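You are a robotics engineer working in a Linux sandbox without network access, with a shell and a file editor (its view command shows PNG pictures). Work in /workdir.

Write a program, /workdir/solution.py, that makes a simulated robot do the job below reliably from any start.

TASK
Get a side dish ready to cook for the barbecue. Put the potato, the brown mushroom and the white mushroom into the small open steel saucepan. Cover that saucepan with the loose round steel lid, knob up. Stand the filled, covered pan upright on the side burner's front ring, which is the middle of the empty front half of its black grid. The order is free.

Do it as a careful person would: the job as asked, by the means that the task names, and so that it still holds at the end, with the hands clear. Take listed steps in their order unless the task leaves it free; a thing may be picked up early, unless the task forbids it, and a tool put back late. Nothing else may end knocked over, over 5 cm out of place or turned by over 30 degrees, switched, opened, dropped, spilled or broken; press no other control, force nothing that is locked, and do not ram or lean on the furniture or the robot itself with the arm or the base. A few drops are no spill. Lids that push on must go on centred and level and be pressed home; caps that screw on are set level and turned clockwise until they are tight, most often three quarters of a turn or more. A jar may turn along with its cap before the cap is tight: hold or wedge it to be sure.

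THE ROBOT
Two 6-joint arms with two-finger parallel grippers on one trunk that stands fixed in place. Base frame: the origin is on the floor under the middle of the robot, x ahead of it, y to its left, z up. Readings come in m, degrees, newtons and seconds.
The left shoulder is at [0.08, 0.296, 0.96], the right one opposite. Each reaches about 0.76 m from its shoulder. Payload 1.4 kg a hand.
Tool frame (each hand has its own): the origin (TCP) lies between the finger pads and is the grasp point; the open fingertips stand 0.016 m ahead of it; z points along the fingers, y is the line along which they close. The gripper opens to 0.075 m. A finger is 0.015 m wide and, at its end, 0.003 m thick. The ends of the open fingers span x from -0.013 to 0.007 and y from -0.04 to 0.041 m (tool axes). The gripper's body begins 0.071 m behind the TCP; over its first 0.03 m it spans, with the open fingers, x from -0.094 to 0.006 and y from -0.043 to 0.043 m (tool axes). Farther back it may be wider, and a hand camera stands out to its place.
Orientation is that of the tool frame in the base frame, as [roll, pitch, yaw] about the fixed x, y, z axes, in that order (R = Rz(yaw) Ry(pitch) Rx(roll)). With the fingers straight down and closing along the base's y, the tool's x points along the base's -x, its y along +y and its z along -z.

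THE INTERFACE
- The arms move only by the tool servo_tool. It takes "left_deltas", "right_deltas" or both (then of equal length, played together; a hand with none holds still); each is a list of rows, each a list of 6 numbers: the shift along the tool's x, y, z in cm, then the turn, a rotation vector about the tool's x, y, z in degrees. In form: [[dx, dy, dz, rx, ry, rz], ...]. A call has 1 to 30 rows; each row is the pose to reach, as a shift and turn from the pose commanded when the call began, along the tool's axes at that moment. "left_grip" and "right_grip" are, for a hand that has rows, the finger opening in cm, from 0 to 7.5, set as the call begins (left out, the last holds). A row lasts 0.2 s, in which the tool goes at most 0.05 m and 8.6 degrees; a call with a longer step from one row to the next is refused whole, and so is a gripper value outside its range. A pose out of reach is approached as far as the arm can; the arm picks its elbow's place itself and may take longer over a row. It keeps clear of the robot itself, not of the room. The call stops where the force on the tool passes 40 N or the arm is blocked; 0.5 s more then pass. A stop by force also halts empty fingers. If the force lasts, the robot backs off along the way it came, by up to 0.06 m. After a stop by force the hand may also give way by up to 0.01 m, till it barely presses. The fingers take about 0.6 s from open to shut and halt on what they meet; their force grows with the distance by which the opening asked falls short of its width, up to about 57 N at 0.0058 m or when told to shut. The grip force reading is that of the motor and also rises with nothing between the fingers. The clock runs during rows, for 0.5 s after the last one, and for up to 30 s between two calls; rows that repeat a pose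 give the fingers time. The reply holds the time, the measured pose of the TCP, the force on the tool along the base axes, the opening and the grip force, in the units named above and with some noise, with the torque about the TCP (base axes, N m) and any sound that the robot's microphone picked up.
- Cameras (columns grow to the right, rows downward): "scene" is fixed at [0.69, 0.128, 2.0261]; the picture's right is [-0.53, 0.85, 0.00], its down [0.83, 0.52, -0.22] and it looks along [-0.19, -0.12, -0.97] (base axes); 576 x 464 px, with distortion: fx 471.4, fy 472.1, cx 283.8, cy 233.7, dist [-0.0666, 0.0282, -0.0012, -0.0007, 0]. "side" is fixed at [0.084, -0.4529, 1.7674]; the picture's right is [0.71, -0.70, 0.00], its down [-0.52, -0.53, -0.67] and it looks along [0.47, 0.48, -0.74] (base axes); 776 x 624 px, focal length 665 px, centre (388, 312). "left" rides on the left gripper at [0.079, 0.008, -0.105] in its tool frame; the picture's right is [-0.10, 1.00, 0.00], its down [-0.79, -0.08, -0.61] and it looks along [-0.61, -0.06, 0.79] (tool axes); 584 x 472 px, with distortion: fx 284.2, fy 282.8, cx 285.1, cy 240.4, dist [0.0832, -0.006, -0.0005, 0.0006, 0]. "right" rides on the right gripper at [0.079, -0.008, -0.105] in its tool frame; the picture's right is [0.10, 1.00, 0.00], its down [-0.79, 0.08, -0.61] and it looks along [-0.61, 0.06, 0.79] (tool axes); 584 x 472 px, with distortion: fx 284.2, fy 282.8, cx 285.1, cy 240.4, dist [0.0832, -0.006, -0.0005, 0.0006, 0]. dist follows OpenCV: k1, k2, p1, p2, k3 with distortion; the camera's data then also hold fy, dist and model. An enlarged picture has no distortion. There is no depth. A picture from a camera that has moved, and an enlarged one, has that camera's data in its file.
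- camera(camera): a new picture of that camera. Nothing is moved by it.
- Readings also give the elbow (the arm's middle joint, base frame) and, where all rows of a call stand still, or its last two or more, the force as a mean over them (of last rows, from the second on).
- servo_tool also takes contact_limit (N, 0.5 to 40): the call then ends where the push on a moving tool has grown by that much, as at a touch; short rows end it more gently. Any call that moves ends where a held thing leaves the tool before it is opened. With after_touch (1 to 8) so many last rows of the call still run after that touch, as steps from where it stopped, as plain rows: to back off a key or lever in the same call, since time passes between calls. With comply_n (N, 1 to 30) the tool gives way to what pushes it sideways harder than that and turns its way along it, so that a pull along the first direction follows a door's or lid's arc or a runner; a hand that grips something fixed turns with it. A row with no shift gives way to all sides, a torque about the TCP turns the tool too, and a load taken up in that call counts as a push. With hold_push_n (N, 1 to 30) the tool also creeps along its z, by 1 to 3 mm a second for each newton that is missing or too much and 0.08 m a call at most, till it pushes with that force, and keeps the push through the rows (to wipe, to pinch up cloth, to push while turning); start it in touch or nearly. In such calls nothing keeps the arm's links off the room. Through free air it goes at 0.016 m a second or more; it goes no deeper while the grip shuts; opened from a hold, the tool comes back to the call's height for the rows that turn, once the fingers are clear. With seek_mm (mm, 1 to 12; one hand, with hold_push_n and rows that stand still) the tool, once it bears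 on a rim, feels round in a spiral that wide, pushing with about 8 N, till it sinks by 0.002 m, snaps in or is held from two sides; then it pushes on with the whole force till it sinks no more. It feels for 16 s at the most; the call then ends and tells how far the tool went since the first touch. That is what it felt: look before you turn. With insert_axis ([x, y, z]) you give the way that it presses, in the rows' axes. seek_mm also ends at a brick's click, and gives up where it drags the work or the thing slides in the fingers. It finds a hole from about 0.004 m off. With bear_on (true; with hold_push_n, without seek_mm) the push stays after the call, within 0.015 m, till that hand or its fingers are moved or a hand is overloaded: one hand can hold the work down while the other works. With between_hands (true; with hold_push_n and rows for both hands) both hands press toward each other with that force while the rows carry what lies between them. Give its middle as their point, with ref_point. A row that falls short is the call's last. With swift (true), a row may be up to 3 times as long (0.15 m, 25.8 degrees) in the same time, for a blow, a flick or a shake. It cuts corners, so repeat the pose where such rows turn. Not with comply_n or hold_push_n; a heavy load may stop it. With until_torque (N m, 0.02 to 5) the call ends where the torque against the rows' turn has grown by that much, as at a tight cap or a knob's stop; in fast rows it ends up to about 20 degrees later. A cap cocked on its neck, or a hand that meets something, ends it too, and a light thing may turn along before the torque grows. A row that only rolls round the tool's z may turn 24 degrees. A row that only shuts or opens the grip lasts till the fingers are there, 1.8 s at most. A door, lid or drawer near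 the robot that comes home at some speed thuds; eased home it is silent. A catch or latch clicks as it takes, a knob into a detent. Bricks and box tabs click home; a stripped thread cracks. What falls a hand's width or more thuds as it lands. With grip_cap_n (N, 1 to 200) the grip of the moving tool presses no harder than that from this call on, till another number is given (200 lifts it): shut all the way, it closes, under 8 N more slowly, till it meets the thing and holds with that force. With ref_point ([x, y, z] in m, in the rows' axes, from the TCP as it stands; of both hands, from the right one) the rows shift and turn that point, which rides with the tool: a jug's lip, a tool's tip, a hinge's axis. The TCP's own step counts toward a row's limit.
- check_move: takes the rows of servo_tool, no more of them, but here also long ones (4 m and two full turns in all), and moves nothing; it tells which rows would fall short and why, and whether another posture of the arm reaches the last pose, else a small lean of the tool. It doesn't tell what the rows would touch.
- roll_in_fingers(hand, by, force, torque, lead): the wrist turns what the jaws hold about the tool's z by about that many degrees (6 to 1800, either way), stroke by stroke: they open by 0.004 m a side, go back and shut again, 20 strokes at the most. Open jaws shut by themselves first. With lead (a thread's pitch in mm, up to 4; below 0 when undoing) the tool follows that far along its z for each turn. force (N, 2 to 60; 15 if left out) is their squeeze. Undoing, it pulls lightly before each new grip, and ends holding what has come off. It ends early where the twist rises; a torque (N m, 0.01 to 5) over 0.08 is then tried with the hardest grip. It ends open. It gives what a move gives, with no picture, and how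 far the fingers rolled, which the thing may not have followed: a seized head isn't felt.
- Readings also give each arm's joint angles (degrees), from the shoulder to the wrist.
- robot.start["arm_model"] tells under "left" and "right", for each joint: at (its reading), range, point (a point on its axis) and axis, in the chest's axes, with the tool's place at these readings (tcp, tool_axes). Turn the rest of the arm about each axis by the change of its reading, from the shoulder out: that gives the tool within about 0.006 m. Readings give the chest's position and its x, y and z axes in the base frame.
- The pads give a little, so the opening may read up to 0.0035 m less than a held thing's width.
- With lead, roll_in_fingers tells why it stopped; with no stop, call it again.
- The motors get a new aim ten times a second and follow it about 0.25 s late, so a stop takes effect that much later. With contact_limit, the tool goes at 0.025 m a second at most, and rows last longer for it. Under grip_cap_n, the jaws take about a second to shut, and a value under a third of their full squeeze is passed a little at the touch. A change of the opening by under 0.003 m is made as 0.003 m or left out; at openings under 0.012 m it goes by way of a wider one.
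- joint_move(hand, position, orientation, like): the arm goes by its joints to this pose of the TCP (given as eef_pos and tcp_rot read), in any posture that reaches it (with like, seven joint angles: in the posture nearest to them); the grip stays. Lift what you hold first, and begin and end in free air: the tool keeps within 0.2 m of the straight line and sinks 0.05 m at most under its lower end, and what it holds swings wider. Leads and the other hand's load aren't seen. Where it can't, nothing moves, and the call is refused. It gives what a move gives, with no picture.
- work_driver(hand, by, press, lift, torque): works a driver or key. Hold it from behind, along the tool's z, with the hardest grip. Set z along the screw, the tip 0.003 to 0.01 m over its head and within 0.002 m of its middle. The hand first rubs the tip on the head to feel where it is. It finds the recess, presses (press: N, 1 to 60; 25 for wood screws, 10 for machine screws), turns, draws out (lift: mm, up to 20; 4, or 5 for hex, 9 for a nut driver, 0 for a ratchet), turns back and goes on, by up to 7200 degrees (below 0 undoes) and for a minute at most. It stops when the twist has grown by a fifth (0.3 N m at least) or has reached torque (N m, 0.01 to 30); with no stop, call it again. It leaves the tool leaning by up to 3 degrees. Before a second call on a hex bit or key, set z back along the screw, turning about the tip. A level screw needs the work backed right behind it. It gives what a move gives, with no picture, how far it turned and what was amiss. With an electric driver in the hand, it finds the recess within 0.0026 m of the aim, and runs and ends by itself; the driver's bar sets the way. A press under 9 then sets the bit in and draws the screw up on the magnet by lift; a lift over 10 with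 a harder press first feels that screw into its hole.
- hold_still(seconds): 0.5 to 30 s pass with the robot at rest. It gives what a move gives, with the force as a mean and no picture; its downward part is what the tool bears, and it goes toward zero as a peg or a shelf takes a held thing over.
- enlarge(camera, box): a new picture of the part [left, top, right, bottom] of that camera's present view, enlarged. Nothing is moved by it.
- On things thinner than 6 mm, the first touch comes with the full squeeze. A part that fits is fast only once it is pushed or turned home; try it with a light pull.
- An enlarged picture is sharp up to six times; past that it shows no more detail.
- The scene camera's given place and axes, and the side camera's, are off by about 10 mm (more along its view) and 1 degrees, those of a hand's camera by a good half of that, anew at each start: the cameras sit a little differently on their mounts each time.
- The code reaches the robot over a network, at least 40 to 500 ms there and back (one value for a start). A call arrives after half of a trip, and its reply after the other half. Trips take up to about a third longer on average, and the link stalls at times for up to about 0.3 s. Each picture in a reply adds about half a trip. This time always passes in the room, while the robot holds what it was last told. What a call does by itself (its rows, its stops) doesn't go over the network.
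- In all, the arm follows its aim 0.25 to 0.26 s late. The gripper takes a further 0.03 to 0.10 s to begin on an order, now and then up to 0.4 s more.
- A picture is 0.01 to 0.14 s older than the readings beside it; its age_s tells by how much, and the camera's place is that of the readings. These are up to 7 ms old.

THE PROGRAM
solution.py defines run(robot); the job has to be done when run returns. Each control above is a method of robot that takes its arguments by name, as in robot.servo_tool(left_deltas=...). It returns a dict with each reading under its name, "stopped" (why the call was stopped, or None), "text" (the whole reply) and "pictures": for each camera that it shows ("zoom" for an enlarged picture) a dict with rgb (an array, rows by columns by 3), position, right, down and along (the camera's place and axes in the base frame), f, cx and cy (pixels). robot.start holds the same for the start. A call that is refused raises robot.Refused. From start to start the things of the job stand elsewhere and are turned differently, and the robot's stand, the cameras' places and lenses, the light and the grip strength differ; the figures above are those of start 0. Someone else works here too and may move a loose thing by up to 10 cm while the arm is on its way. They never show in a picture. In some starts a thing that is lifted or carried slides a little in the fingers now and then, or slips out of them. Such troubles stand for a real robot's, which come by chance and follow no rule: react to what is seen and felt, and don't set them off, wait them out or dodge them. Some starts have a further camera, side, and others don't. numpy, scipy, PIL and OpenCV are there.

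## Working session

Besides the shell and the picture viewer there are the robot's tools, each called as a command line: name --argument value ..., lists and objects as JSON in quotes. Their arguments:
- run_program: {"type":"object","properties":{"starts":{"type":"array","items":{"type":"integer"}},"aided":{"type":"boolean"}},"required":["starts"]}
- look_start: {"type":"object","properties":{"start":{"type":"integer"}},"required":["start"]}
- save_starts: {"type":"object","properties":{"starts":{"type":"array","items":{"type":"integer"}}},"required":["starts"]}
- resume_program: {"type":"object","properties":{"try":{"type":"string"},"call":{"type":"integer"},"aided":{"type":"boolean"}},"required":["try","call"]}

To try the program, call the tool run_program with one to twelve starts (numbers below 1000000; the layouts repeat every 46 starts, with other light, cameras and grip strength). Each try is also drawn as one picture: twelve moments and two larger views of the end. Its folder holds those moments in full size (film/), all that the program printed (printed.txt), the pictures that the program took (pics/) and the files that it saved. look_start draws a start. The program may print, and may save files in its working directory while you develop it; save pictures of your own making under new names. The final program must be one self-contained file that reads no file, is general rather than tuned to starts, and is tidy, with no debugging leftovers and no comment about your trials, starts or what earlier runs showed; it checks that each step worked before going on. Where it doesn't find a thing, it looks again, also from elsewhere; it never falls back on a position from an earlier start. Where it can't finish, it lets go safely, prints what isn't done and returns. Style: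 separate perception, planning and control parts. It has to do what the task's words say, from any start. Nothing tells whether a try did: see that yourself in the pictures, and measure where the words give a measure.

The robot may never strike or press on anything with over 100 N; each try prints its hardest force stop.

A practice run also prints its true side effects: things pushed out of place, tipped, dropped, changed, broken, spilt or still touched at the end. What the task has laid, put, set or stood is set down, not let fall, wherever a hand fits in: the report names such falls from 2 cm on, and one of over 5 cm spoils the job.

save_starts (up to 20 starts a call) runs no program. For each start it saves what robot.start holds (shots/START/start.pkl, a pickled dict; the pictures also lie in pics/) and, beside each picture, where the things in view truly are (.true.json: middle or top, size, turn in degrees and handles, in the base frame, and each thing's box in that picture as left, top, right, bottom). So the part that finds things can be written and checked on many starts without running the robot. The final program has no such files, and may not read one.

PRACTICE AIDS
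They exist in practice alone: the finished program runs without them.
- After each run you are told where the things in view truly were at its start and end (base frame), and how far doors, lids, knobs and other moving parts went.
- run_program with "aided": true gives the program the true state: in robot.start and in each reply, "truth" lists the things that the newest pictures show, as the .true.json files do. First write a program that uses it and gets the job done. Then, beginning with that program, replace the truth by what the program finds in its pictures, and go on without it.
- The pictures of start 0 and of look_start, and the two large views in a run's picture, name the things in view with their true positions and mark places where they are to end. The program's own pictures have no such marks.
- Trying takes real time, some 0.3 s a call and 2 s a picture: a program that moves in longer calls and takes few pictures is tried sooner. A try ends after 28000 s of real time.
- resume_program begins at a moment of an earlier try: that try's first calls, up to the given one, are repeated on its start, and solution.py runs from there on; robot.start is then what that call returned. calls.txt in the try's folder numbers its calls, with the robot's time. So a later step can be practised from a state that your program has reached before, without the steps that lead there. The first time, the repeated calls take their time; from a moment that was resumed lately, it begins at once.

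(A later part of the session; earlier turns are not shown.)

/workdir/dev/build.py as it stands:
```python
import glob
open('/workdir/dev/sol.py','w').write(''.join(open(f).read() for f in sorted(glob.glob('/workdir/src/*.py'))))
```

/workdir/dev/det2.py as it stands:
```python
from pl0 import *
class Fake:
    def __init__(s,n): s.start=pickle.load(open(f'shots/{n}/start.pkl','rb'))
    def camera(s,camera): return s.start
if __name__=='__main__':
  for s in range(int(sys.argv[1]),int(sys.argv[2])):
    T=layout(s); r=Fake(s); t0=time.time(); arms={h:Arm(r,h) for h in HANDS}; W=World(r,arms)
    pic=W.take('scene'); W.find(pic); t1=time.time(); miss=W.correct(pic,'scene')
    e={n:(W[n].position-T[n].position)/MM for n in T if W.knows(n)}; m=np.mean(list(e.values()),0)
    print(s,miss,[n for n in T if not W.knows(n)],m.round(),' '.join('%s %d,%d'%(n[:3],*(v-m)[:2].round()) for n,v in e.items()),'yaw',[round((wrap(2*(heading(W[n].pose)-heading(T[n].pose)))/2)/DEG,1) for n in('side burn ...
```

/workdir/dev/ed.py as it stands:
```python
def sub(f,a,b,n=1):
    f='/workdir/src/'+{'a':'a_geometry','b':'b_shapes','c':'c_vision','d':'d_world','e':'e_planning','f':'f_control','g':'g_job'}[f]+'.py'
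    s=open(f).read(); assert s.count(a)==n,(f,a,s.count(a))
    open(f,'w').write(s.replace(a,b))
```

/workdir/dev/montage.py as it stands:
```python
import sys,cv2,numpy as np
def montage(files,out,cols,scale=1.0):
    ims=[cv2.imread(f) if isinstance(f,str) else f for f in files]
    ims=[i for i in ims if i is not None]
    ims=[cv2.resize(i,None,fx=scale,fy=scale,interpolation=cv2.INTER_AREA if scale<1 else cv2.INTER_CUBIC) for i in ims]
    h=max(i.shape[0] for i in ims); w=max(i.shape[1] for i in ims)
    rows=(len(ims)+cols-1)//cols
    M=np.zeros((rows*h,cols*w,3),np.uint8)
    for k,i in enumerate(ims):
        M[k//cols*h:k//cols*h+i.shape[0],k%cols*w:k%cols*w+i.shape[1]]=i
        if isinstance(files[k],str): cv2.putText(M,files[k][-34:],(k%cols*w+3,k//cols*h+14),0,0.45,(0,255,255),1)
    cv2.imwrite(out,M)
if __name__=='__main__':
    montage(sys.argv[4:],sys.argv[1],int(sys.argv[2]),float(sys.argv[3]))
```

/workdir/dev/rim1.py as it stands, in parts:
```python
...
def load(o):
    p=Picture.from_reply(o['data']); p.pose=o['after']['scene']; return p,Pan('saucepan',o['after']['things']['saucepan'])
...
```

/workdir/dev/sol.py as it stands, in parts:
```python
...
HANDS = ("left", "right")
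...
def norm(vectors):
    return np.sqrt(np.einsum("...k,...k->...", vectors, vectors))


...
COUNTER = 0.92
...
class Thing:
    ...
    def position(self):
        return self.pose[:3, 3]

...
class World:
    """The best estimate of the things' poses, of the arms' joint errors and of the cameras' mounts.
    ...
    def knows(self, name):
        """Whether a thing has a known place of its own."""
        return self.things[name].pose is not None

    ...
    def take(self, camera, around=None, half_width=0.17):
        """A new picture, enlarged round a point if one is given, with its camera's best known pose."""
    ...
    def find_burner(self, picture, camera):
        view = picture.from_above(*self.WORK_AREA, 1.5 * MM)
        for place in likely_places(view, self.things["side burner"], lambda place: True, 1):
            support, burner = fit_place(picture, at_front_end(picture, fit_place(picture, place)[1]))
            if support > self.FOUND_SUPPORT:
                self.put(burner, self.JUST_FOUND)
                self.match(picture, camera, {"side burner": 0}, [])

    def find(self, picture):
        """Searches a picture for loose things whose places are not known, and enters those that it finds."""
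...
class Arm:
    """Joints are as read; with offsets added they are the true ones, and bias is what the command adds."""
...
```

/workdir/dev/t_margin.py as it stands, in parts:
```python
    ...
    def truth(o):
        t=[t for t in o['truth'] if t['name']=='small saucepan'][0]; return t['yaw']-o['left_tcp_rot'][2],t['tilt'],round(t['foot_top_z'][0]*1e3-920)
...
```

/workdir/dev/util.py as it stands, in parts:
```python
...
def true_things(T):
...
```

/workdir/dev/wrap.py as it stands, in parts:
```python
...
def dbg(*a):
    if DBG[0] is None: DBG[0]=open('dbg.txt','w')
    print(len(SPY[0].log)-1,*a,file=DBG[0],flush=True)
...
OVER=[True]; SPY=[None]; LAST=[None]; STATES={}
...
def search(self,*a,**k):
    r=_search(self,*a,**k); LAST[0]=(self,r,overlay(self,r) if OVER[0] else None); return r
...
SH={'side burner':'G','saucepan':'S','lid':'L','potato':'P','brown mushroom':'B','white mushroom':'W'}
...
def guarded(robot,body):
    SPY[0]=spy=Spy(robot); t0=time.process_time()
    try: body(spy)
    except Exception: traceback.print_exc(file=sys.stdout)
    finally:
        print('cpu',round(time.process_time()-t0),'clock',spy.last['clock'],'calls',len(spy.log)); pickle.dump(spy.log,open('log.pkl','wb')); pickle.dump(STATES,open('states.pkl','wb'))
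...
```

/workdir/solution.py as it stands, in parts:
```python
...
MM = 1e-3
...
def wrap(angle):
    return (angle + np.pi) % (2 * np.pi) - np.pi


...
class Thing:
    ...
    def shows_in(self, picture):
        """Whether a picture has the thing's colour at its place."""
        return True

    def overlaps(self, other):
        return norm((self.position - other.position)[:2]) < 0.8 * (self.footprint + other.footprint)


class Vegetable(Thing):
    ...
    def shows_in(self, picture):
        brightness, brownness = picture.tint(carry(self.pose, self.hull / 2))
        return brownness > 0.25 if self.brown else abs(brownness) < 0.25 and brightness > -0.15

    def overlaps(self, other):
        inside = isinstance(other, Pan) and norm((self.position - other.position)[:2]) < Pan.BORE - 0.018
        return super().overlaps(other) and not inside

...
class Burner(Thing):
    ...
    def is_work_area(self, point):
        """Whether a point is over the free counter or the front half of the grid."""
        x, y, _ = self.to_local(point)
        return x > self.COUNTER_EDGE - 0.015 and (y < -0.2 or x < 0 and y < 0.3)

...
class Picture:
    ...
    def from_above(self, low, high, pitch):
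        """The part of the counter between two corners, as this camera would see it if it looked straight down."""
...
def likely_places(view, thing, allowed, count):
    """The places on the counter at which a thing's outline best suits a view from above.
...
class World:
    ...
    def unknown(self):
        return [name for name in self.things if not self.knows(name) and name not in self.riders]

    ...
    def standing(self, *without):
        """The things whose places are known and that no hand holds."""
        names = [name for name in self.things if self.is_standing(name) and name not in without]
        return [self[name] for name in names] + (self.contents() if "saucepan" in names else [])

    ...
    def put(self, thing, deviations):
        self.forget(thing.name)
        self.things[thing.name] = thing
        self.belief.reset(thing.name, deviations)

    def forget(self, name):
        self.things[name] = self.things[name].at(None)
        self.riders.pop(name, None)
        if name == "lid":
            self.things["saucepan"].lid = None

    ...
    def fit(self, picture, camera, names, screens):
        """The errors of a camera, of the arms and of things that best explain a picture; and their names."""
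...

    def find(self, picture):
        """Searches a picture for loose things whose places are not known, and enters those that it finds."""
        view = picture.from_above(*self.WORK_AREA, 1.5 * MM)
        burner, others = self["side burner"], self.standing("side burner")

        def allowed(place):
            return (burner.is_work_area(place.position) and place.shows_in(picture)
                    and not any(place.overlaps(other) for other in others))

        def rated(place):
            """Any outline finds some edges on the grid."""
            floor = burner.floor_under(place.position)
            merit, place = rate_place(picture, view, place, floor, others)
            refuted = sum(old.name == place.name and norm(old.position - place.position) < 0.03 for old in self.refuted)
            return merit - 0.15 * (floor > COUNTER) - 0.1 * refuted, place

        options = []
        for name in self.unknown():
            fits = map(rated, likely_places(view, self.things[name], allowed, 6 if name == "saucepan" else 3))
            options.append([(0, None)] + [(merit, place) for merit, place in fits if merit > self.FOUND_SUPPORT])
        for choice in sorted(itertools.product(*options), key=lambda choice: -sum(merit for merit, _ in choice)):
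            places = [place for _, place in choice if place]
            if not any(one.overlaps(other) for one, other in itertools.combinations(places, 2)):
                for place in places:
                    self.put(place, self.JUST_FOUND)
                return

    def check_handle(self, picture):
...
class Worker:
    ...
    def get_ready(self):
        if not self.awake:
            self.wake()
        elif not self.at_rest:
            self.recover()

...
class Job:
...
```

```bash
cd /workdir && ls runs/080_start37 runs/080_start37/pics | head -60; head -40 runs/080_start37/calls.txt
```

```text
runs/080_start37:
calls.txt
film
film.png
pics
printed.txt
solution.py

runs/080_start37/pics:
000_left.json
000_left.png
000_right.json
000_right.png
000_scene.json
000_scene.png
000_side.json
000_side.png
005_left.json
005_left.png
010_right.json
010_right.png
011_scene.json
011_scene.png
012_zoom.json
012_zoom.png
013_scene.json
013_scene.png
020_scene.json
020_scene.png
021_zoom.json
021_zoom.png
022_scene.json
022_scene.png
023_left.json
023_left.png
024_right.json
024_right.png
031_scene.json
031_scene.png
032_zoom.json
032_zoom.png
033_scene.json
033_scene.png
034_left.json
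034_left.png
035_right.json
035_right.png
036_scene.json
036_scene.png
037_zoom.json
037_zoom.png
038_scene.json
038_scene.png
045_scene.json
045_scene.png
046_zoom.json
046_zoom.png
047_scene.json
047_scene.png
048_left.json
1 2.6 s servo_tool
2 6.6 s servo_tool
3 7.5 s joint_move
4 7.8 s camera
5 10.7 s servo_tool
6 15.0 s servo_tool
7 15.9 s joint_move
8 16.2 s camera
9 16.8 s camera
10 20.4 s enlarge
11 21.0 s camera
12 27.6 s servo_tool
13 28.6 s joint_move
14 33.0 s servo_tool
15 33.9 s joint_move
16 34.1 s camera
17 35.3 s enlarge
18 36.0 s camera
19 36.8 s camera
20 37.5 s camera
21 45.2 s servo_tool
22 46.1 s joint_move
23 51.5 s servo_tool
24 52.5 s joint_move
25 52.7 s camera
26 54.1 s enlarge
27 54.9 s camera
28 55.6 s camera
29 57.6 s camera
30 60.7 s camera
31 61.9 s enlarge
32 62.7 s camera
33 69.3 s servo_tool
34 70.3 s joint_move
35 75.7 s servo_tool
36 76.7 s joint_move
37 76.9 s camera
38 78.2 s enlarge
39 78.9 s camera
40 79.6 s camera
```

View /workdir/runs/080_start37/film.png

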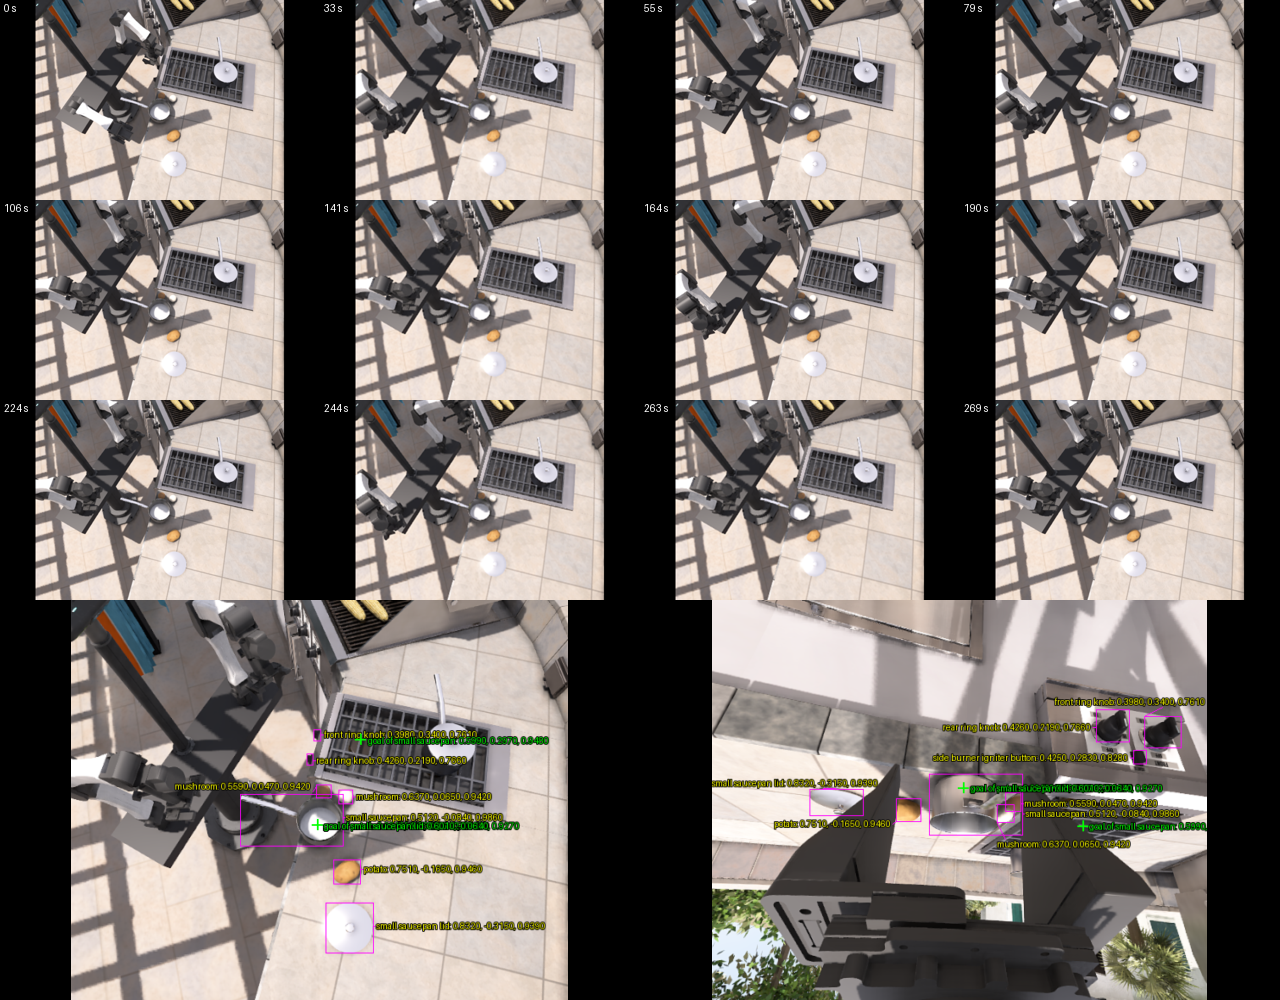

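```bash
cd /workdir && ls dev; cat dev/util.py | head -60; cat runs/080_start37/pics/011_scene.json; python3 - <<'EOF'
import cv2,numpy as np
im=cv2.imread('/workdir/runs/080_start37/pics/011_scene.png')
cv2.imwrite('/tmp/s37.png',cv2.resize(im,None,fx=2,fy=2,interpolation=cv2.INTER_CUBIC))
EOF
```

```text
__pycache__
bias.py
build.py
cal10.pkl
calls.py
carries.py
chain.py
det0.py
det1.py
det10.py
det11.py
det2.py
det3.py
det4.py
det5.py
det6.py
det7.py
det8.py
det9.py
ed.py
err1.py
err2.py
fing0.py
fing1.py
fit0.py
fit1.py
g1.py
g2.py
g3.py
gap.py
gaps.py
grips.py
griptrace.py
gx.py
inpan.py
judge.py
jumps.py
kin0.py
lib.py
lidfit.py
lids.py
lidtrace.py
meas1.py
meas2.py
montage.py
moves.py
near.py
neg.py
ortho.py
panfit.py
pantrace.py
path.py
phantom.py
pinches.py
pl0.py
pl1.py
pl2.py
pl3.py
pl4.py
pl5.py
pl6.py
pl7.py
radial.py
reach1.py
reach2.py
replay.py
rim1.py
rim2.py
rimset.py
slides.py
sol.py
sol_v056.py
sol_v073.py
sol_v074.py
sol_v077.py
sol_v078.py
sol_v080.py
stiff.py
stub.py
supports.py
sweep.py
t_lid.py
t_lift.py
t_margin.py
t_replay.py
t_split.py
t_x.py
table.py
trace.py
track.py
util.py
wrap.py
import sys,pickle; sys.path.insert(0,'/workdir/dev')
from sol import *
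from montage import montage
np.set_printoptions(precision=2,suppress=True,linewidth=170)
U6=np.r_[[MM]*3,[DEG]*3]
def rd(d,h):
    T=shift(*d[h+'_eef_pos']); T[:3,:3]=Rotation.from_euler('xyz',d[h+'_tcp_rot'],degrees=True).as_matrix(); return T
def true_things(T):
    W=make_things(); out={}; ms=[t for t in T if t['name']=='mushroom']
    for t in T:
        n=t['name']
        if n=='potato': out[n]=W[n].resting(*t['centre'][:2],t['yaw']*DEG)
        if n=='small saucepan lid': out['lid']=W['lid'].resting(*t['centre'][:2])
        if n=='small saucepan':
            y=t['yaw']*DEG; out['saucepan']=W['saucepan'].resting(t['centre'][0]-.093*np.cos(y),t['centre'][1]-.093*np.sin(y),y)
        if n=='front ring':
            y=(t['yaw']+90)*DEG; c=t['top']-turn('z',y)[:3,:3]@[-.1747,-.010,0]; out['side burner']=W['side burner'].resting(*c[:2],y)
    ms.sort(key=lambda t:t['centre'][0])
    for t,n in zip(ms,['brown mushroom','white mushroom']): out[n]=W[n].resting(*t['centre'][:2])
    return out
def dots(pic,px,gamma=1.0,col=(0,255,0),im=None):
    if im is None: im=(255*(pic.rgb[...,::-1]/255.)**gamma).astype(np.uint8).copy()
    for u in px:
        if np.abs(u).max()<3000: cv2.circle(im,(int(round(u[0])),int(round(u[1]))),1,col,-1)
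    return im
{"position": [0.7358, -0.3392, 2.027], "right": [0.8912, 0.4536, 0.0], "down": [0.4274, -0.8397, -0.3349], "along": [-0.1519, 0.2985, -0.9422], "f": 383.7, "cx": 283.8, "cy": 233.7, "fy": 384.3, "dist": [-0.0666, 0.0282, -0.0012, -0.0007, 0], "model": "radial", "age_s": 0.091}
```

View /tmp/s37.png

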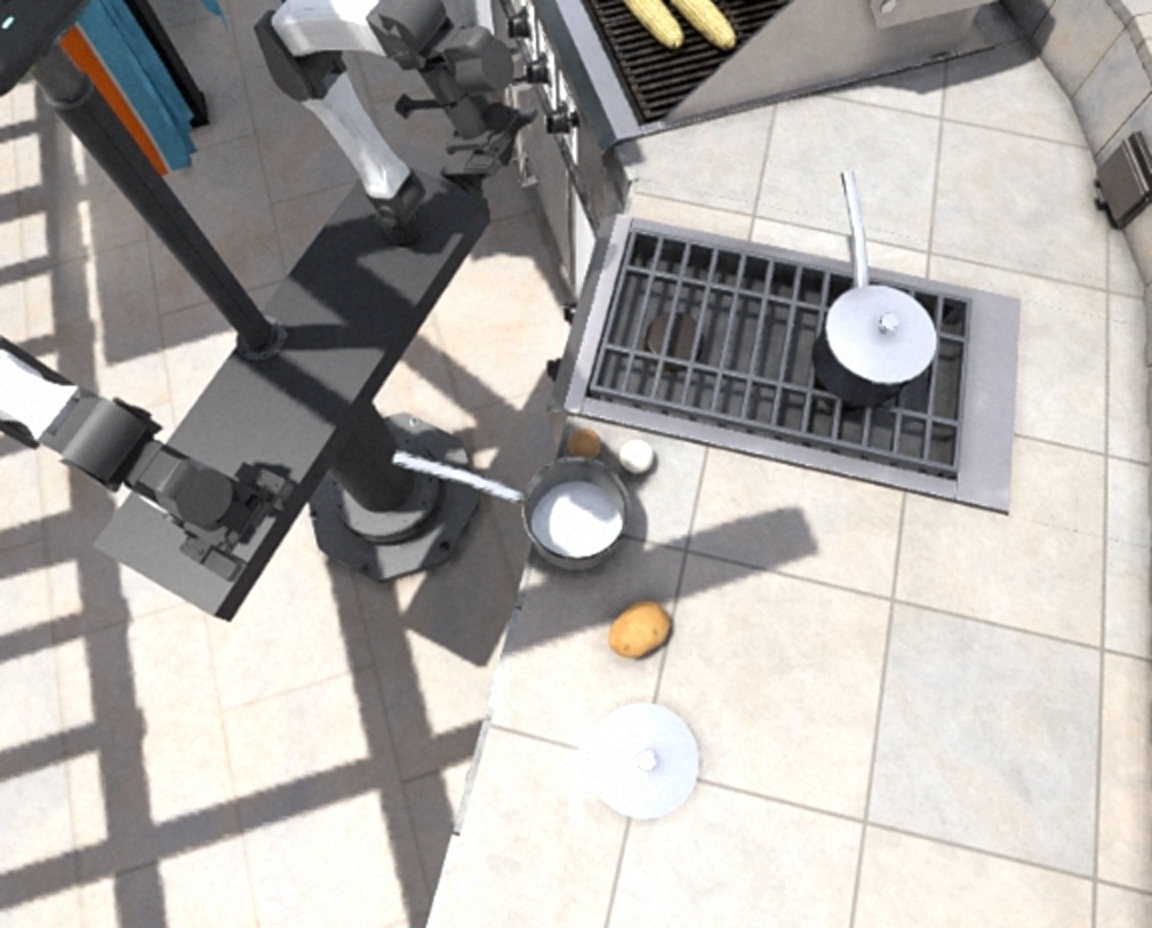

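save_starts --starts '[37,83,129,175,221,267,313,359]'

```text
shots/37: start.pkl, pics/000_scene.true.json, pics/000_right.true.json, pics/000_left.true.json, pics/000_side.true.json
shots/83: start.pkl, pics/000_scene.true.json, pics/000_right.true.json, pics/000_left.true.json, pics/000_side.true.json
shots/129: start.pkl, pics/000_scene.true.json, pics/000_right.true.json, pics/000_left.true.json, pics/000_side.true.json
shots/175: start.pkl, pics/000_scene.true.json, pics/000_right.true.json, pics/000_left.true.json, pics/000_side.true.json
shots/221: start.pkl, pics/000_scene.true.json, pics/000_right.true.json, pics/000_left.true.json, pics/000_side.true.json
shots/267: start.pkl, pics/000_scene.true.json, pics/000_right.true.json, pics/000_left.true.json, pics/000_side.true.json
shots/313: start.pkl, pics/000_scene.true.json, pics/000_right.true.json, pics/000_left.true.json, pics/000_side.true.json
shots/359: start.pkl, pics/000_scene.true.json, pics/000_right.true.json, pics/000_left.true.json, pics/000_side.true.json
```

```bash
cd /workdir && cat dev/det11.py | head -70; cat dev/replay.py | head -40; ls shots | wc -l; ls shots | tr '\n' ' '; cat runs/080_start37/pics/023_left.json; cat runs/080_start37/pics/024_right.json; python3 dev/montage.py /tmp/m37.png 3 0.8 runs/080_start37/pics/{010_right,024_right,035_right,023_left,034_left,012_zoom}.png
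```

```text
"""along_handle on logged overviews and zooms of the standing pan: yaw error and merit."""
from det10 import *
def one(key):
    L=pickle.load(open(key+'/log.pkl','rb')); ST=pickle.load(open(key+'/states.pkl','rb')); out=[]
    for k in sorted(ST):
        if L[k][0]=='camera' and L[k][1]['camera']=='scene' and not any(a['load'] for a in ST[k]['arms'].values()) and ST[k]['things']['saucepan'] is not None:
            tp=true_pan(L[k][2].get('truth',[]))
            if tp is None: continue
            r=Rep(L[0][2],L[k][2]); W=World(r,{h:Arm(r,h) for h in HANDS}); thaw(W,ST[k]); pic=PLAIN['take'](W,'scene'); pan=W['saucepan']
            if norm(pan.position[:2]-tp[:2])>.03: continue
            m,p=sol.along_handle(pic,pan)
            out.append((key[5:]+':%d'%k,pan.position[2]>.935,m,wrap(heading(p.pose)-tp[2])/DEG,wrap(heading(pan.pose)-tp[2])/DEG))
    return out
if __name__=='__main__':
    keys=[r for r in sorted(glob.glob('runs/05[4567]_*')+glob.glob('runs/0[67][09]_*')) if r[5:]!='057_start58' and os.path.exists(r+'/states.pkl')]
    R=[x for o in mp.Pool(2).imap(one,keys) for x in o]
    for g in (False,True):
        A=np.array([r[2:] for r in R if r[1]==g]); print('grid' if g else 'counter',len(A),'merit',np.percentile(A[:,0],[0,5,50,100]),'err',np.percentile(A[:,1],[0,2,10,50,90,98,100]),'est',np.percentile(A[:,2],[0,2,10,50,90,98,100]))
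    print([(r[0],round(r[2],2),round(r[3])) for r in R if abs(r[3])>3.5])
"""Offline replay of recorded looks: replay.py run [neg]"""
from wrap import *
import wrap,os
class Fake:
    def __init__(s,L): s.L=L; s.start=L[0][2]; s.i=0; s.log=L
    def camera(s,**k): return s.L[s.i][2]
    enlarge=camera
def load(run):
    L=pickle.load(open(run+'/log.pkl','rb')); ST=pickle.load(open(run+'/states.pkl','rb')); r=Fake(L); wrap.SPY[0]=r
    W=World(r,{h:Arm(r,h) for h in HANDS}); return r,W,ST
def at(r,W,ST,i):
    r.i=i; r.log=r.L[:i+1]; thaw(W,ST[i]); n,k,o=r.L[i]; cam=k['camera']
    return cam,W.take(cam,np.array([.5,0,.95]) if n=='enlarge' else None)
if __name__=='__main__':
    run=os.path.abspath(sys.argv[1]); r,W,ST=load(run); os.makedirs('/tmp/replay',exist_ok=True); os.chdir('/tmp/replay'); wrap.DBG[0]=sys.stdout
    for i in (map(int,sys.argv[2:]) if sys.argv[2:] else ST):
        cam,pic=at(r,W,ST,i)
        if W.knows('saucepan'): W.correct(pic,cam,list(W.things)[cam!='scene':],list(W.things))
144
0 1 10 100 101 102 103 104 105 106 107 108 109 11 110 111 112 113 114 115 116 117 118 119 12 120 121 122 123 124 125 126 127 129 13 138 139 14 140 141 142 143 144 145 146 147 148 149 15 150 151 152 153 154 155 156 157 158 159 16 160 161 162 163 164 165 166 167 168 169 17 170 171 172 173 175 18 184 185 186 187 188 189 19 190 191 2 20 21 22 221 23 24 25 26 267 27 28 29 3 30 31 313 32 33 34 35 359 37 4 46 47 48 49 5 50 51 52 53 54 55 56 57 58 59 6 60 65 68 69 7 71 72 8 83 9 92 93 94 95 96 97 98 99 {"position": [0.1436, 0.348, 1.1709], "right": [-0.3372, 0.9405, 0.0424], "down": [0.3993, 0.1021, 0.9111], "along": [0.8525, 0.3242, -0.4099], "f": 284.2, "cx": 285.1, "cy": 240.4, "fy": 282.8, "dist": [0.0832, -0.006, -0.0005, 0.0006, 0], "model": "radial", "age_s": 0.055}{"position":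 [0.1421, -0.3477, 1.1698], "right": [0.34, 0.9392, -0.0461], "down": [0.3936, -0.0977, 0.9141], "along": [0.8541, -0.329, -0.4029], "f": 284.2, "cx": 285.1, "cy": 240.4, "fy": 282.8, "dist": [0.0832, -0.006, -0.0005, 0.0006, 0], "model": "radial", "age_s": 0.023}
```

View /tmp/m37.png

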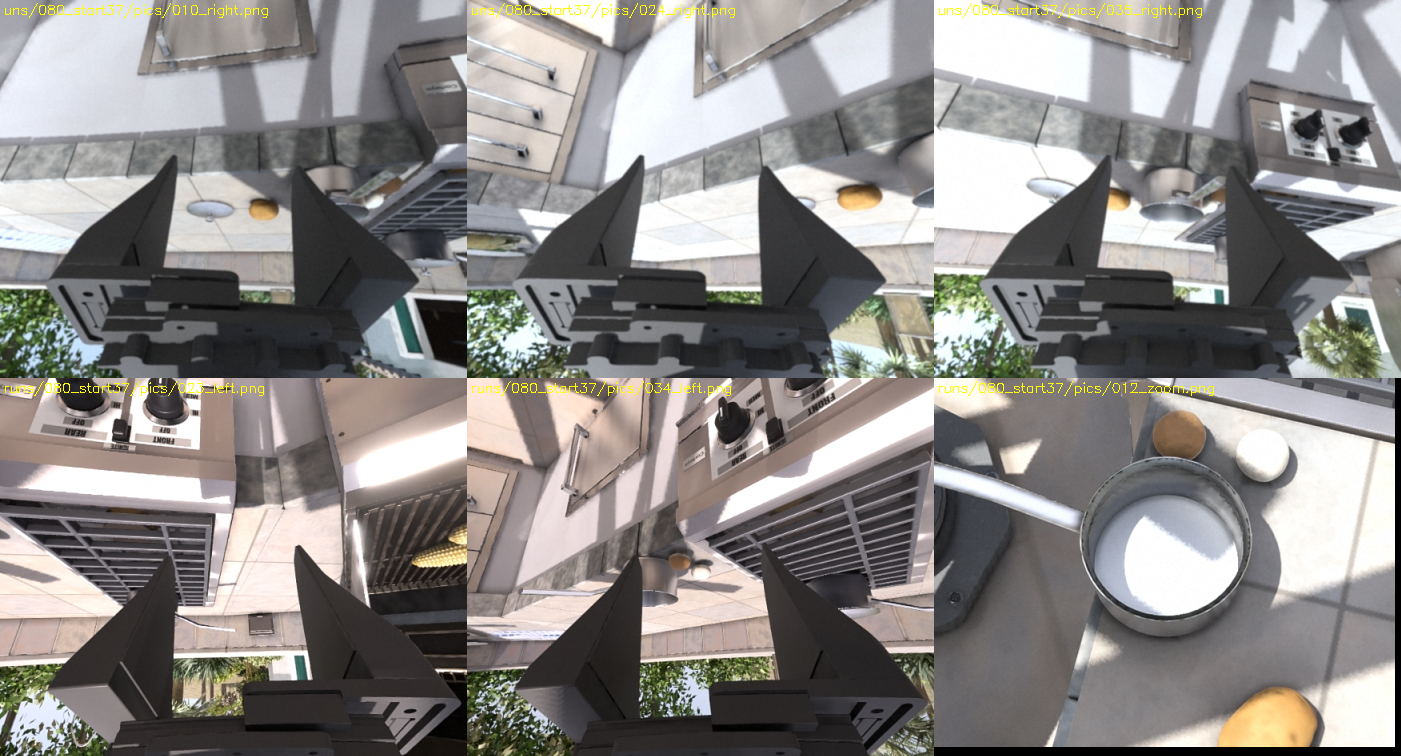

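```bash
cd /workdir && cat dev/pl4.py; cat dev/det10.py | head -60; cat > dev/det12.py <<'EOF'
"""Search on saved starts: merits of the best candidates of each thing against the truth."""
from util import *
import sol,json,glob,os,multiprocessing as mp
class Rep:
    def __init__(s,start): s.start=start
    def camera(s,camera): return s.start
def one(n):
    st=pickle.load(open('shots/%s/start.pkl'%n,'rb')); T=json.load(open('shots/%s/pics/000_scene.true.json'%n)); T=T['things'] if isinstance(T,dict) else T
    TT=true_things(T); r=Rep(st); W=World(r,{h:Arm(r,h) for h in HANDS}); pic=W.take('scene'); W.find_burner(pic,'scene')
    if not W.knows('side burner'): return n,None
    rec=[]; old=sol.rate_place
    def spy(*a):
        o=old(*a); rec.append(o); return o
    sol.rate_place=spy; W.find(pic); sol.rate_place=old
    out={}
    for name in list(W.things)[1:]:
        if name not in TT: continue
        c=[(m-0.15*(p.position[2]-p.rest_height>COUNTER+.01),norm((p.position-TT[name].position)[:2])) for m,p in rec if p.name==name]
        out[name]=(max([m for m,d in c if d<.035],default=0),max([m for m,d in c if d>=.035],default=0),W.knows(name))
    return n,out
if __name__=='__main__':
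    keys=sys.argv[1:] or sorted(os.listdir('shots'),key=int)
    R=list(mp.Pool(2).imap(one,keys)); pickle.dump(R,open('/tmp/det12.pkl','wb'))
    if sys.argv[1:]:
        for n,o in R: print(n,o and {k[:7]:(round(v[0],2),round(v[1],2),v[2]) for k,v in o.items()})
    for name in ['saucepan','lid','potato','brown mushroom','white mushroom']:
        A=[(o[name][0],o[name][1],n) for n,o in R if o and name in o]
        print(name,'true lowest',[(n,round(a,2)) for a,b,n in sorted(A)[:8]],'false highest',[(n,round(b,2)) for a,b,n in sorted(A,key=lambda x:-x[1])[:5]])
EOF
cd /workdir && time python3 dev/det12.py 37 83 129 175 221 267 313 359
```

```text
from det2 import *
def true_world(s):
    r=Fake(s); arms={h:Arm(r,h) for h in HANDS}; W=World(r,arms)
    for t in layout(s).values(): W.put(t,spread(1,1,1,1))
    return W
def go(W,h,n,P):
    t=Transfer(W,h,n,P); k,row=plan(t); a,b=t.split(row); return k,t.pick.cost(a[None])[0],a,b,t
if __name__=='__main__':
  for s in map(int,sys.argv[1:]):
    W=true_world(s); t0=time.time(); out=[]; pan=W['saucepan']
    rr=lambda n,h='right':norm(W[n].position[:2]-ARM_BASE[h][:2])
    k,kp,a,b,t=go(W,'right','potato',PotatoIntoPan); g=t.place.goals(b[None])[0]
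    if k>5:
        k0,d0=k,b[2]; k,kp,a,b,t=go(W,'right','potato',OnCounter); g=t.place.goals(b[None])[0]; out.append('P %.0f drop %.0f TURN %.0f(%.0f) by %s'%(k0,d0/MM,k,kp,((g[:2,3]-W['potato'].position[:2])/MM).round())); W.put(W['potato'].at(g),spread(1,1,1,1))
        k,kp,a,b,t=go(W,'right','potato',PotatoIntoPan); g=t.place.goals(b[None])[0]
    out.append('P r%.2f %.0f(%.0f) drop %.0f aside %.0f'%(rr('potato'),k,kp,b[2]/MM,-(inverse(g)@t.place.floor())[1,3]/MM)); W.stow(W['potato'].resting(*g[:2,3],heading(g),COUNTER+.003))
    for n in ('brown mushroom','white mushroom'):
        R=[go(W,h,n,MushroomIntoPan) for h in HANDS]; k,kp,a,b,t=min(R,key=lambda r:r[0]); g=t.place.goals(b[None])[0]
        rest=t.place.rest_level(g)
        out.append('%s L%.0f R%.0f drop %.0f top %.0f'%(n[0],R[0][0],R[1][0],(g[2,3]-rest)/MM,(rest+.023-COUNTER)/MM)); W.put(W[n].tumbled().at(shift(*g[:2,3],rest)),spread(1,1,1,1)); W.stow_vegetables()
    k,kp,a,b,t=go(W,'right','lid',OnPan); out.append('L r%.3f %.0f(%.0f) %s'%(rr('lid'),k,kp,(a[:3]/DEG).round()))
    if k>4: f=Slide(W,'right'); k,row=plan(f); out.append('slide %.1f %s'%(k,(row/DEG).round()))
    W.stow(W['lid'].at(shift(*pan.position+.086*UP)))
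    k,kp,a,b,t=go(W,'left','saucepan',OnRing); out.append('S %.0f(%.0f) y%.0f'%(k,kp,wrap(b[0])/DEG))
    print(s,' | '.join(out),round(time.time()-t0),flush=True)
"""Pan candidates in saved starts and in logged overviews: support, handle, wall for the true and the false ones."""
from det2 import *
import sol,os,glob,multiprocessing as mp
from wrap import thaw
import wrap as WR
for cls,n in ((sol.World,'match'),(sol.World,'take')): pass
cv2.setNumThreads(1)
class Rep:
    def __init__(s,start,reply): s.start=start; s.reply=reply
    def camera(s,camera): return s.reply
def true_pan(T):
    t=[t for t in T if t['name']=='small saucepan']
    if not t or t[0]['tilt']>2: return None
    t=t[0]; y=t['yaw']*DEG; return np.r_[np.array(t['centre'][:2])-.093*np.array([np.cos(y),np.sin(y)]),y]
def samples(key):
    if isinstance(key,int):
        r=Fake(key); W=World(r,{h:Arm(r,h) for h in HANDS}); p=layout(key)['saucepan']; yield str(key),W,np.r_[p.position[:2],heading(p.pose)]
    else:
        L=pickle.load(open(key+'/log.pkl','rb')); ST=pickle.load(open(key+'/states.pkl','rb')); seen=set()
        for k in sorted(ST):
            if L[k][0]=='camera' and L[k][1]['camera']=='scene' and not any(a['load'] for a in ST[k]['arms'].values()):
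                tp=true_pan(L[k][2].get('truth',[])); sig=(len(ST[k]['riders']),tp is not None and tp[1]>.2,ST[k]['things']['lid'] is not None and ST[k]['things']['lid'][2,3]>.98)
                if tp is None or sig in seen or sig[0] in(0,2) or sig[2]: continue
                seen.add(sig); r=Rep(L[0][2],L[k][2]); W=World(r,{h:Arm(r,h) for h in HANDS}); thaw(W,ST[k]); W.forget('saucepan')
                yield '%s:%d:r%d'%(key[5:].replace('start',''),k,sig[0]),W,tp
def one(key):
    out=[]
    for name,W,tp in samples(key):
        C=[]; ah=PLAIN['along_handle']; fp=PLAIN['fit_place']; last={}
        def ah2(v,p): o=ah(v,p); last['h']=o[0]; last['v']=v; return o
        def fp2(pic,t,*a):
            o=fp(pic,t,*a)
            last['n']=last.get('n',0)+isinstance(t,Pan)
            if isinstance(t,Pan) and last['n']%2==0: C.append((norm(o[1].position[:2]-tp[:2])<.06,abs(wrap(heading(o[1].pose)-tp[2]))/DEG,o[0],last['h'],wall_contrast(last['v'],o[1]),o[1].position[2]>.93))
            return o
        sol.along_handle=ah2; sol.fit_place=fp2
        pic=PLAIN['take'](W,'scene'); W.knows('side burner') or W.find_burner(pic,'scene'); W.find(pic)
        ok=W.knows('saucepan') and norm(W['saucepan'].position[:2]-tp[:2])<.06 and abs(wrap(heading(W['saucepan'].pose)-tp[2]))<8*DEG
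        out.append((name,ok,C,W.unknown()))
    return out
import importlib.util
spec=importlib.util.spec_from_file_location('plain','/workdir/dev/sol.py')
PLAIN={'along_handle':sol.along_handle,'fit_place':sol.fit_place.__closure__[1].cell_contents,'take':sol.World.take.__closure__[1].cell_contents}
if __name__=='__main__':
    keys=sorted(int(d) for d in os.listdir('shots'))+[r for r in sorted(glob.glob('runs/05[457]_*')) if r[-2:]!='58']
    R=[x for o in mp.Pool(2).imap(one,keys) for x in o]; pickle.dump(R,open('/tmp/det10.pkl','wb'))
    print(len(R),'bad:',[(n,u) for n,ok,C,u in R if not ok or u])
37 {'saucepa': (np.float64(0.78), np.float64(0.44), True), 'lid': (np.float64(0.54), np.float64(0.48), False), 'potato': (np.float64(0.87), 0, True), 'brown m': (np.float64(0.73), np.float64(0.51), True), 'white m': (np.float64(0.78), np.float64(0.54), True)}
83 {'saucepa': (np.float64(0.75), np.float64(0.46), True), 'lid': (np.float64(0.84), np.float64(0.46), True), 'potato': (np.float64(0.86), np.float64(0.35), True), 'brown m': (np.float64(0.93), np.float64(0.46), True), 'white m': (np.float64(0.89), np.float64(0.15), True)}
129 {'saucepa': (np.float64(0.92), np.float64(0.41), True), 'lid': (np.float64(0.82), np.float64(0.57), True), 'potato': (np.float64(0.91), np.float64(0.41), True), 'brown m': (np.float64(0.96), np.float64(0.46), True), 'white m': (np.float64(0.98), 0, True)}
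175 {'saucepa': (np.float64(0.8), np.float64(0.51), True), 'lid': (np.float64(0.84), np.float64(0.53), True), 'potato': (np.float64(0.93), np.float64(0.38), True), 'brown m': (np.float64(0.9), np.float64(0.55), True), 'white m': (np.float64(0.91), 0, True)}
221 {'saucepa': (np.float64(0.82), np.float64(0.39), True), 'lid': (np.float64(0.79), np.float64(0.51), True), 'potato': (np.float64(0.82), 0, True), 'brown m': (np.float64(0.73), np.float64(0.49), True), 'white m': (np.float64(0.78), 0, True)}
267 {'saucepa': (np.float64(0.81), np.float64(0.57), True), 'lid': (np.float64(0.8), np.float64(0.54), True), 'potato': (np.float64(0.92), np.float64(0.39), True), 'brown m': (np.float64(0.93), np.float64(0.46), True), 'white m': (np.float64(0.89), np.float64(0.3), True)}
313 {'saucepa': (np.float64(0.81), np.float64(0.27), True), 'lid': (np.float64(0.81), np.float64(0.48), True), 'potato': (np.float64(0.86), np.float64(0.29), True), 'brown m': (np.float64(0.76), np.float64(0.53), True), 'white m': (np.float64(0.82), 0, True)}
359 {'saucepa': (np.float64(0.79), np.float64(0.44), True), 'lid': (np.float64(0.77), np.float64(0.52), True), 'potato': (np.float64(0.97), np.float64(0.4), True), 'brown m': (np.float64(0.93), np.float64(0.49), True), 'white m': (np.float64(0.99), 0, True)}
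saucepan true lowest [('83', np.float64(0.75)), ('37', np.float64(0.78)), ('359', np.float64(0.79)), ('175', np.float64(0.8)), ('267', np.float64(0.81)), ('313', np.float64(0.81)), ('221', np.float64(0.82)), ('129', np.float64(0.92))] false highest [('267', np.float64(0.57)), ('175', np.float64(0.51)), ('83', np.float64(0.46)), ('37', np.float64(0.44)), ('359', np.float64(0.44))]
lid true lowest [('37', np.float64(0.54)), ('359', np.float64(0.77)), ('221', np.float64(0.79)), ('267', np.float64(0.8)), ('313', np.float64(0.81)), ('129', np.float64(0.82)), ('175', np.float64(0.84)), ('83', np.float64(0.84))] false highest [('129', np.float64(0.57)), ('267', np.float64(0.54)), ('175', np.float64(0.53)), ('359', np.float64(0.52)), ('221', np.float64(0.51))]
potato true lowest [('221', np.float64(0.82)), ('313', np.float64(0.86)), ('83', np.float64(0.86)), ('37', np.float64(0.87)), ('129', np.float64(0.91)), ('267', np.float64(0.92)), ('175', np.float64(0.93)), ('359', np.float64(0.97))] false highest [('129', np.float64(0.41)), ('359', np.float64(0.4)), ('267', np.float64(0.39)), ('175', np.float64(0.38)), ('83', np.float64(0.35))]
brown mushroom true lowest [('37', np.float64(0.73)), ('221', np.float64(0.73)), ('313', np.float64(0.76)), ('175', np.float64(0.9)), ('359', np.float64(0.93)), ('267', np.float64(0.93)), ('83', np.float64(0.93)), ('129', np.float64(0.96))] false highest [('175', np.float64(0.55)), ('313', np.float64(0.53)), ('37', np.float64(0.51)), ('359', np.float64(0.49)), ('221', np.float64(0.49))]
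white mushroom true lowest [('221', np.float64(0.78)), ('37', np.float64(0.78)), ('313', np.float64(0.82)), ('267', np.float64(0.89)), ('83', np.float64(0.89)), ('175', np.float64(0.91)), ('129', np.float64(0.98)), ('359', np.float64(0.99))] false highest [('37', np.float64(0.54)), ('267', np.float64(0.3)), ('83', np.float64(0.15)), ('129', 0), ('175', 0)]
real	0m17.097s
user	0m31.176s
sys	0m0.864s
```

```bash
cd /workdir && sed -i 's/round(\(a\|b\),2)/round(float(\1),2)/g; s/round(v\[\([01]\)\],2)/round(float(v[\1]),2)/g' dev/det12.py && time python3 dev/det12.py
```

```text
saucepan true lowest [('119', 0.0), ('144', 0.54), ('6', 0.54), ('190', 0.69), ('71', 0.7), ('115', 0.7), ('59', 0.71), ('98', 0.71)] false highest [('119', 0.74), ('58', 0.74), ('12', 0.69), ('28', 0.68), ('52', 0.65)]
lid true lowest [('119', 0.0), ('186', 0.0), ('105', 0.0), ('37', 0.54), ('11', 0.61), ('59', 0.67), ('165', 0.69), ('187', 0.72)] false highest [('105', 0.79), ('186', 0.76), ('119', 0.7), ('147', 0.66), ('94', 0.66)]
potato true lowest [('105', 0.0), ('119', 0.0), ('162', 0.0), ('68', 0.71), ('94', 0.72), ('49', 0.73), ('168', 0.74), ('158', 0.75)] false highest [('162', 0.93), ('119', 0.88), ('105', 0.87), ('158', 0.48), ('52', 0.46)]
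brown mushroom true lowest [('119', 0.0), ('105', 0.0), ('112', 0.67), ('11', 0.72), ('37', 0.73), ('221', 0.73), ('24', 0.73), ('185', 0.74)] false highest [('105', 0.97), ('119', 0.94), ('175', 0.55), ('3', 0.54), ('95', 0.54)]
white mushroom true lowest [('119', 0.0), ('105', 0.0), ('94', 0.53), ('51', 0.56), ('122', 0.78), ('221', 0.78), ('37', 0.78), ('100', 0.79)] false highest [('105', 0.97), ('119', 0.94), ('37', 0.54), ('102', 0.51), ('148', 0.5)]
real	4m32.864s
user	8m37.084s
sys	0m8.486s
```

```bash
cd /workdir/dev && head -30 det2.py; cd /workdir; time python3 dev/pl4.py 37; python3 - <<'EOF'
import json,os,numpy as np
R={}
for n in os.listdir('/workdir/shots'):
    T=json.load(open('/workdir/shots/%s/pics/000_scene.true.json'%n)); T=T['things'] if isinstance(T,dict) else T
    for t in T:
        if t['name']=='small saucepan lid': R[int(n)%46]=round(float(np.hypot(t['centre'][0]-.06,t['centre'][1]+.3)),3)
print(sorted(R.items(),key=lambda x:-x[1])[:10])
EOF
```

```text
from pl0 import *
class Fake:
    def __init__(s,n): s.start=pickle.load(open(f'shots/{n}/start.pkl','rb'))
    def camera(s,camera): return s.start
if __name__=='__main__':
  for s in range(int(sys.argv[1]),int(sys.argv[2])):
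    T=layout(s); r=Fake(s); t0=time.time(); arms={h:Arm(r,h) for h in HANDS}; W=World(r,arms)
    pic=W.take('scene'); W.find(pic); t1=time.time(); miss=W.correct(pic,'scene')
    e={n:(W[n].position-T[n].position)/MM for n in T if W.knows(n)}; m=np.mean(list(e.values()),0)
    print(s,miss,[n for n in T if not W.knows(n)],m.round(),' '.join('%s %d,%d'%(n[:3],*(v-m)[:2].round()) for n,v in e.items()),'yaw',[round((wrap(2*(heading(W[n].pose)-heading(T[n].pose)))/2)/DEG,1) for n in('side burner','saucepan','potato') if W.knows(n)],round(t1-t0,1),round(time.time()-t1,1))
37 P 14 drop 13 TURN 17(12) by [ -82. -104.] | P r0.61 3(1) drop 10 aside 18 | b L14 R9 drop 15 top 73 | w L13 R36 drop 21 top 76 | L r0.772 72(71) [-15.  75.  92.] | slide 0.6 [ 13.  73. -90. -14.] | S 1(1) y-157 85
[(37, 0.772), (23, 0.747), (19, 0.732), (22, 0.726), (35, 0.723), (24, 0.714), (34, 0.714), (3, 0.71), (25, 0.708), (14, 0.705)]
real	1m25.706s
user	1m32.647s
sys	0m1.203s
```

```bash
cd /workdir && PYTHONPATH=dev python3 - <<'EOF'
from ed import sub
sub('d', '''    def find(self, picture):
        """Searches a picture for loose things whose places are not known, and enters those that it finds."""
        view = picture.from_above(*self.WORK_AREA, 1.5 * MM)
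        burner, others = self["side burner"], self.standing("side burner")

        def allowed(place):
            return (burner.is_work_area(place.position) and place.shows_in(picture)
                    and not any(place.overlaps(other) for other in others))
''', '''    def rated_places(self, picture, names, near=None):
        """For each of some loose things its likely places in a picture, or near a point in it, with their merits."""
        view = picture.from_above(*self.WORK_AREA, 1.5 * MM)
        burner, others = self["side burner"], self.standing("side burner")

        def allowed(place):
            return ((near is None or norm((place.position - near)[:2]) < 0.03) and burner.is_work_area(place.position)
                    and place.shows_in(picture) and not any(place.overlaps(other) for other in others))
''')
sub('d', '''        options = []
        for name in self.unknown():
            fits = map(rated, likely_places(view, self.things[name], allowed, 6 if name == "saucepan" else 3))
            options.append([(0, None)] + [(merit, place) for merit, place in fits if merit > self.FOUND_SUPPORT])
        for choice in sorted(itertools.product(*options), key=lambda choice: -sum(merit for merit, _ in choice)):
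            places = [place for _, place in choice if place]
            if not any(one.overlaps(other) for one, other in itertools.combinations(places, 2)):
                for place in places:
                    self.put(place, self.JUST_FOUND)
                return
''', '''        return [list(map(rated, likely_places(view, self.things[name], allowed, 6 if name == "saucepan" else 3)))
                for name in names]

    def find(self, picture):
        """Searches a picture for loose things whose places are not known, and enters those that it finds."""
        ratings = self.rated_places(picture, self.unknown())
        options = [[(0, None)] + [fit for fit in fits if fit[0] > self.FOUND_SUPPORT] for fits in ratings]
        for choice in sorted(itertools.product(*options), key=lambda choice: -sum(merit for merit, _ in choice)):
            places = [place for _, place in choice if place]
            if not any(one.overlaps(other) for one, other in itertools.combinations(places, 2)):
                for place in places:
                    self.put(place, self.JUST_FOUND)
                return
''')
EOF
python3 dev/build.py
cat > dev/t_zoom.py <<'EOF'
import sys; sys.path.insert(0,'/workdir/dev')
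from wrap import *
import wrap
def body(robot):
    wrap.OVER[0]=False
    job=Job(robot); W=job.world
    for w in job.workers.values(): w.get_ready()
    W.search('scene'); pic=W.take('scene'); TT=true_things(robot.truth)
    off=np.median([(W[n].position-TT[n].position) for n in TT if W.knows(n) and n!='side burner'],axis=0)
    for name in list(W.things)[1:]:
        kept=W.things[name]; W.forget(name); out=[]
        fits=sorted(W.rated_places(pic,[name])[0],key=lambda f:-f[0])[:3]
        for m,p in fits:
            d=norm((p.position-off-TT[name].position)[:2])
            z=W.rated_places(W.take('scene',p.position),[name],p.position)[0]
            zm,zp=max(z,key=lambda f:f[0],default=(0,p))
            dz=norm((zp.position-off-TT[name].position)[:2])
            out.append('%s%d>%s%d'%('T' if d<.02 else 'f',m*100,'T' if dz<.02 else 'f',zm*100))
        dbg('ZOOM',SH[name],' '.join(out)); W.things[name]=kept
def run(robot): guarded(robot,body)
EOF
cp dev/t_zoom.py solution.py
```

```text
(no output)
```

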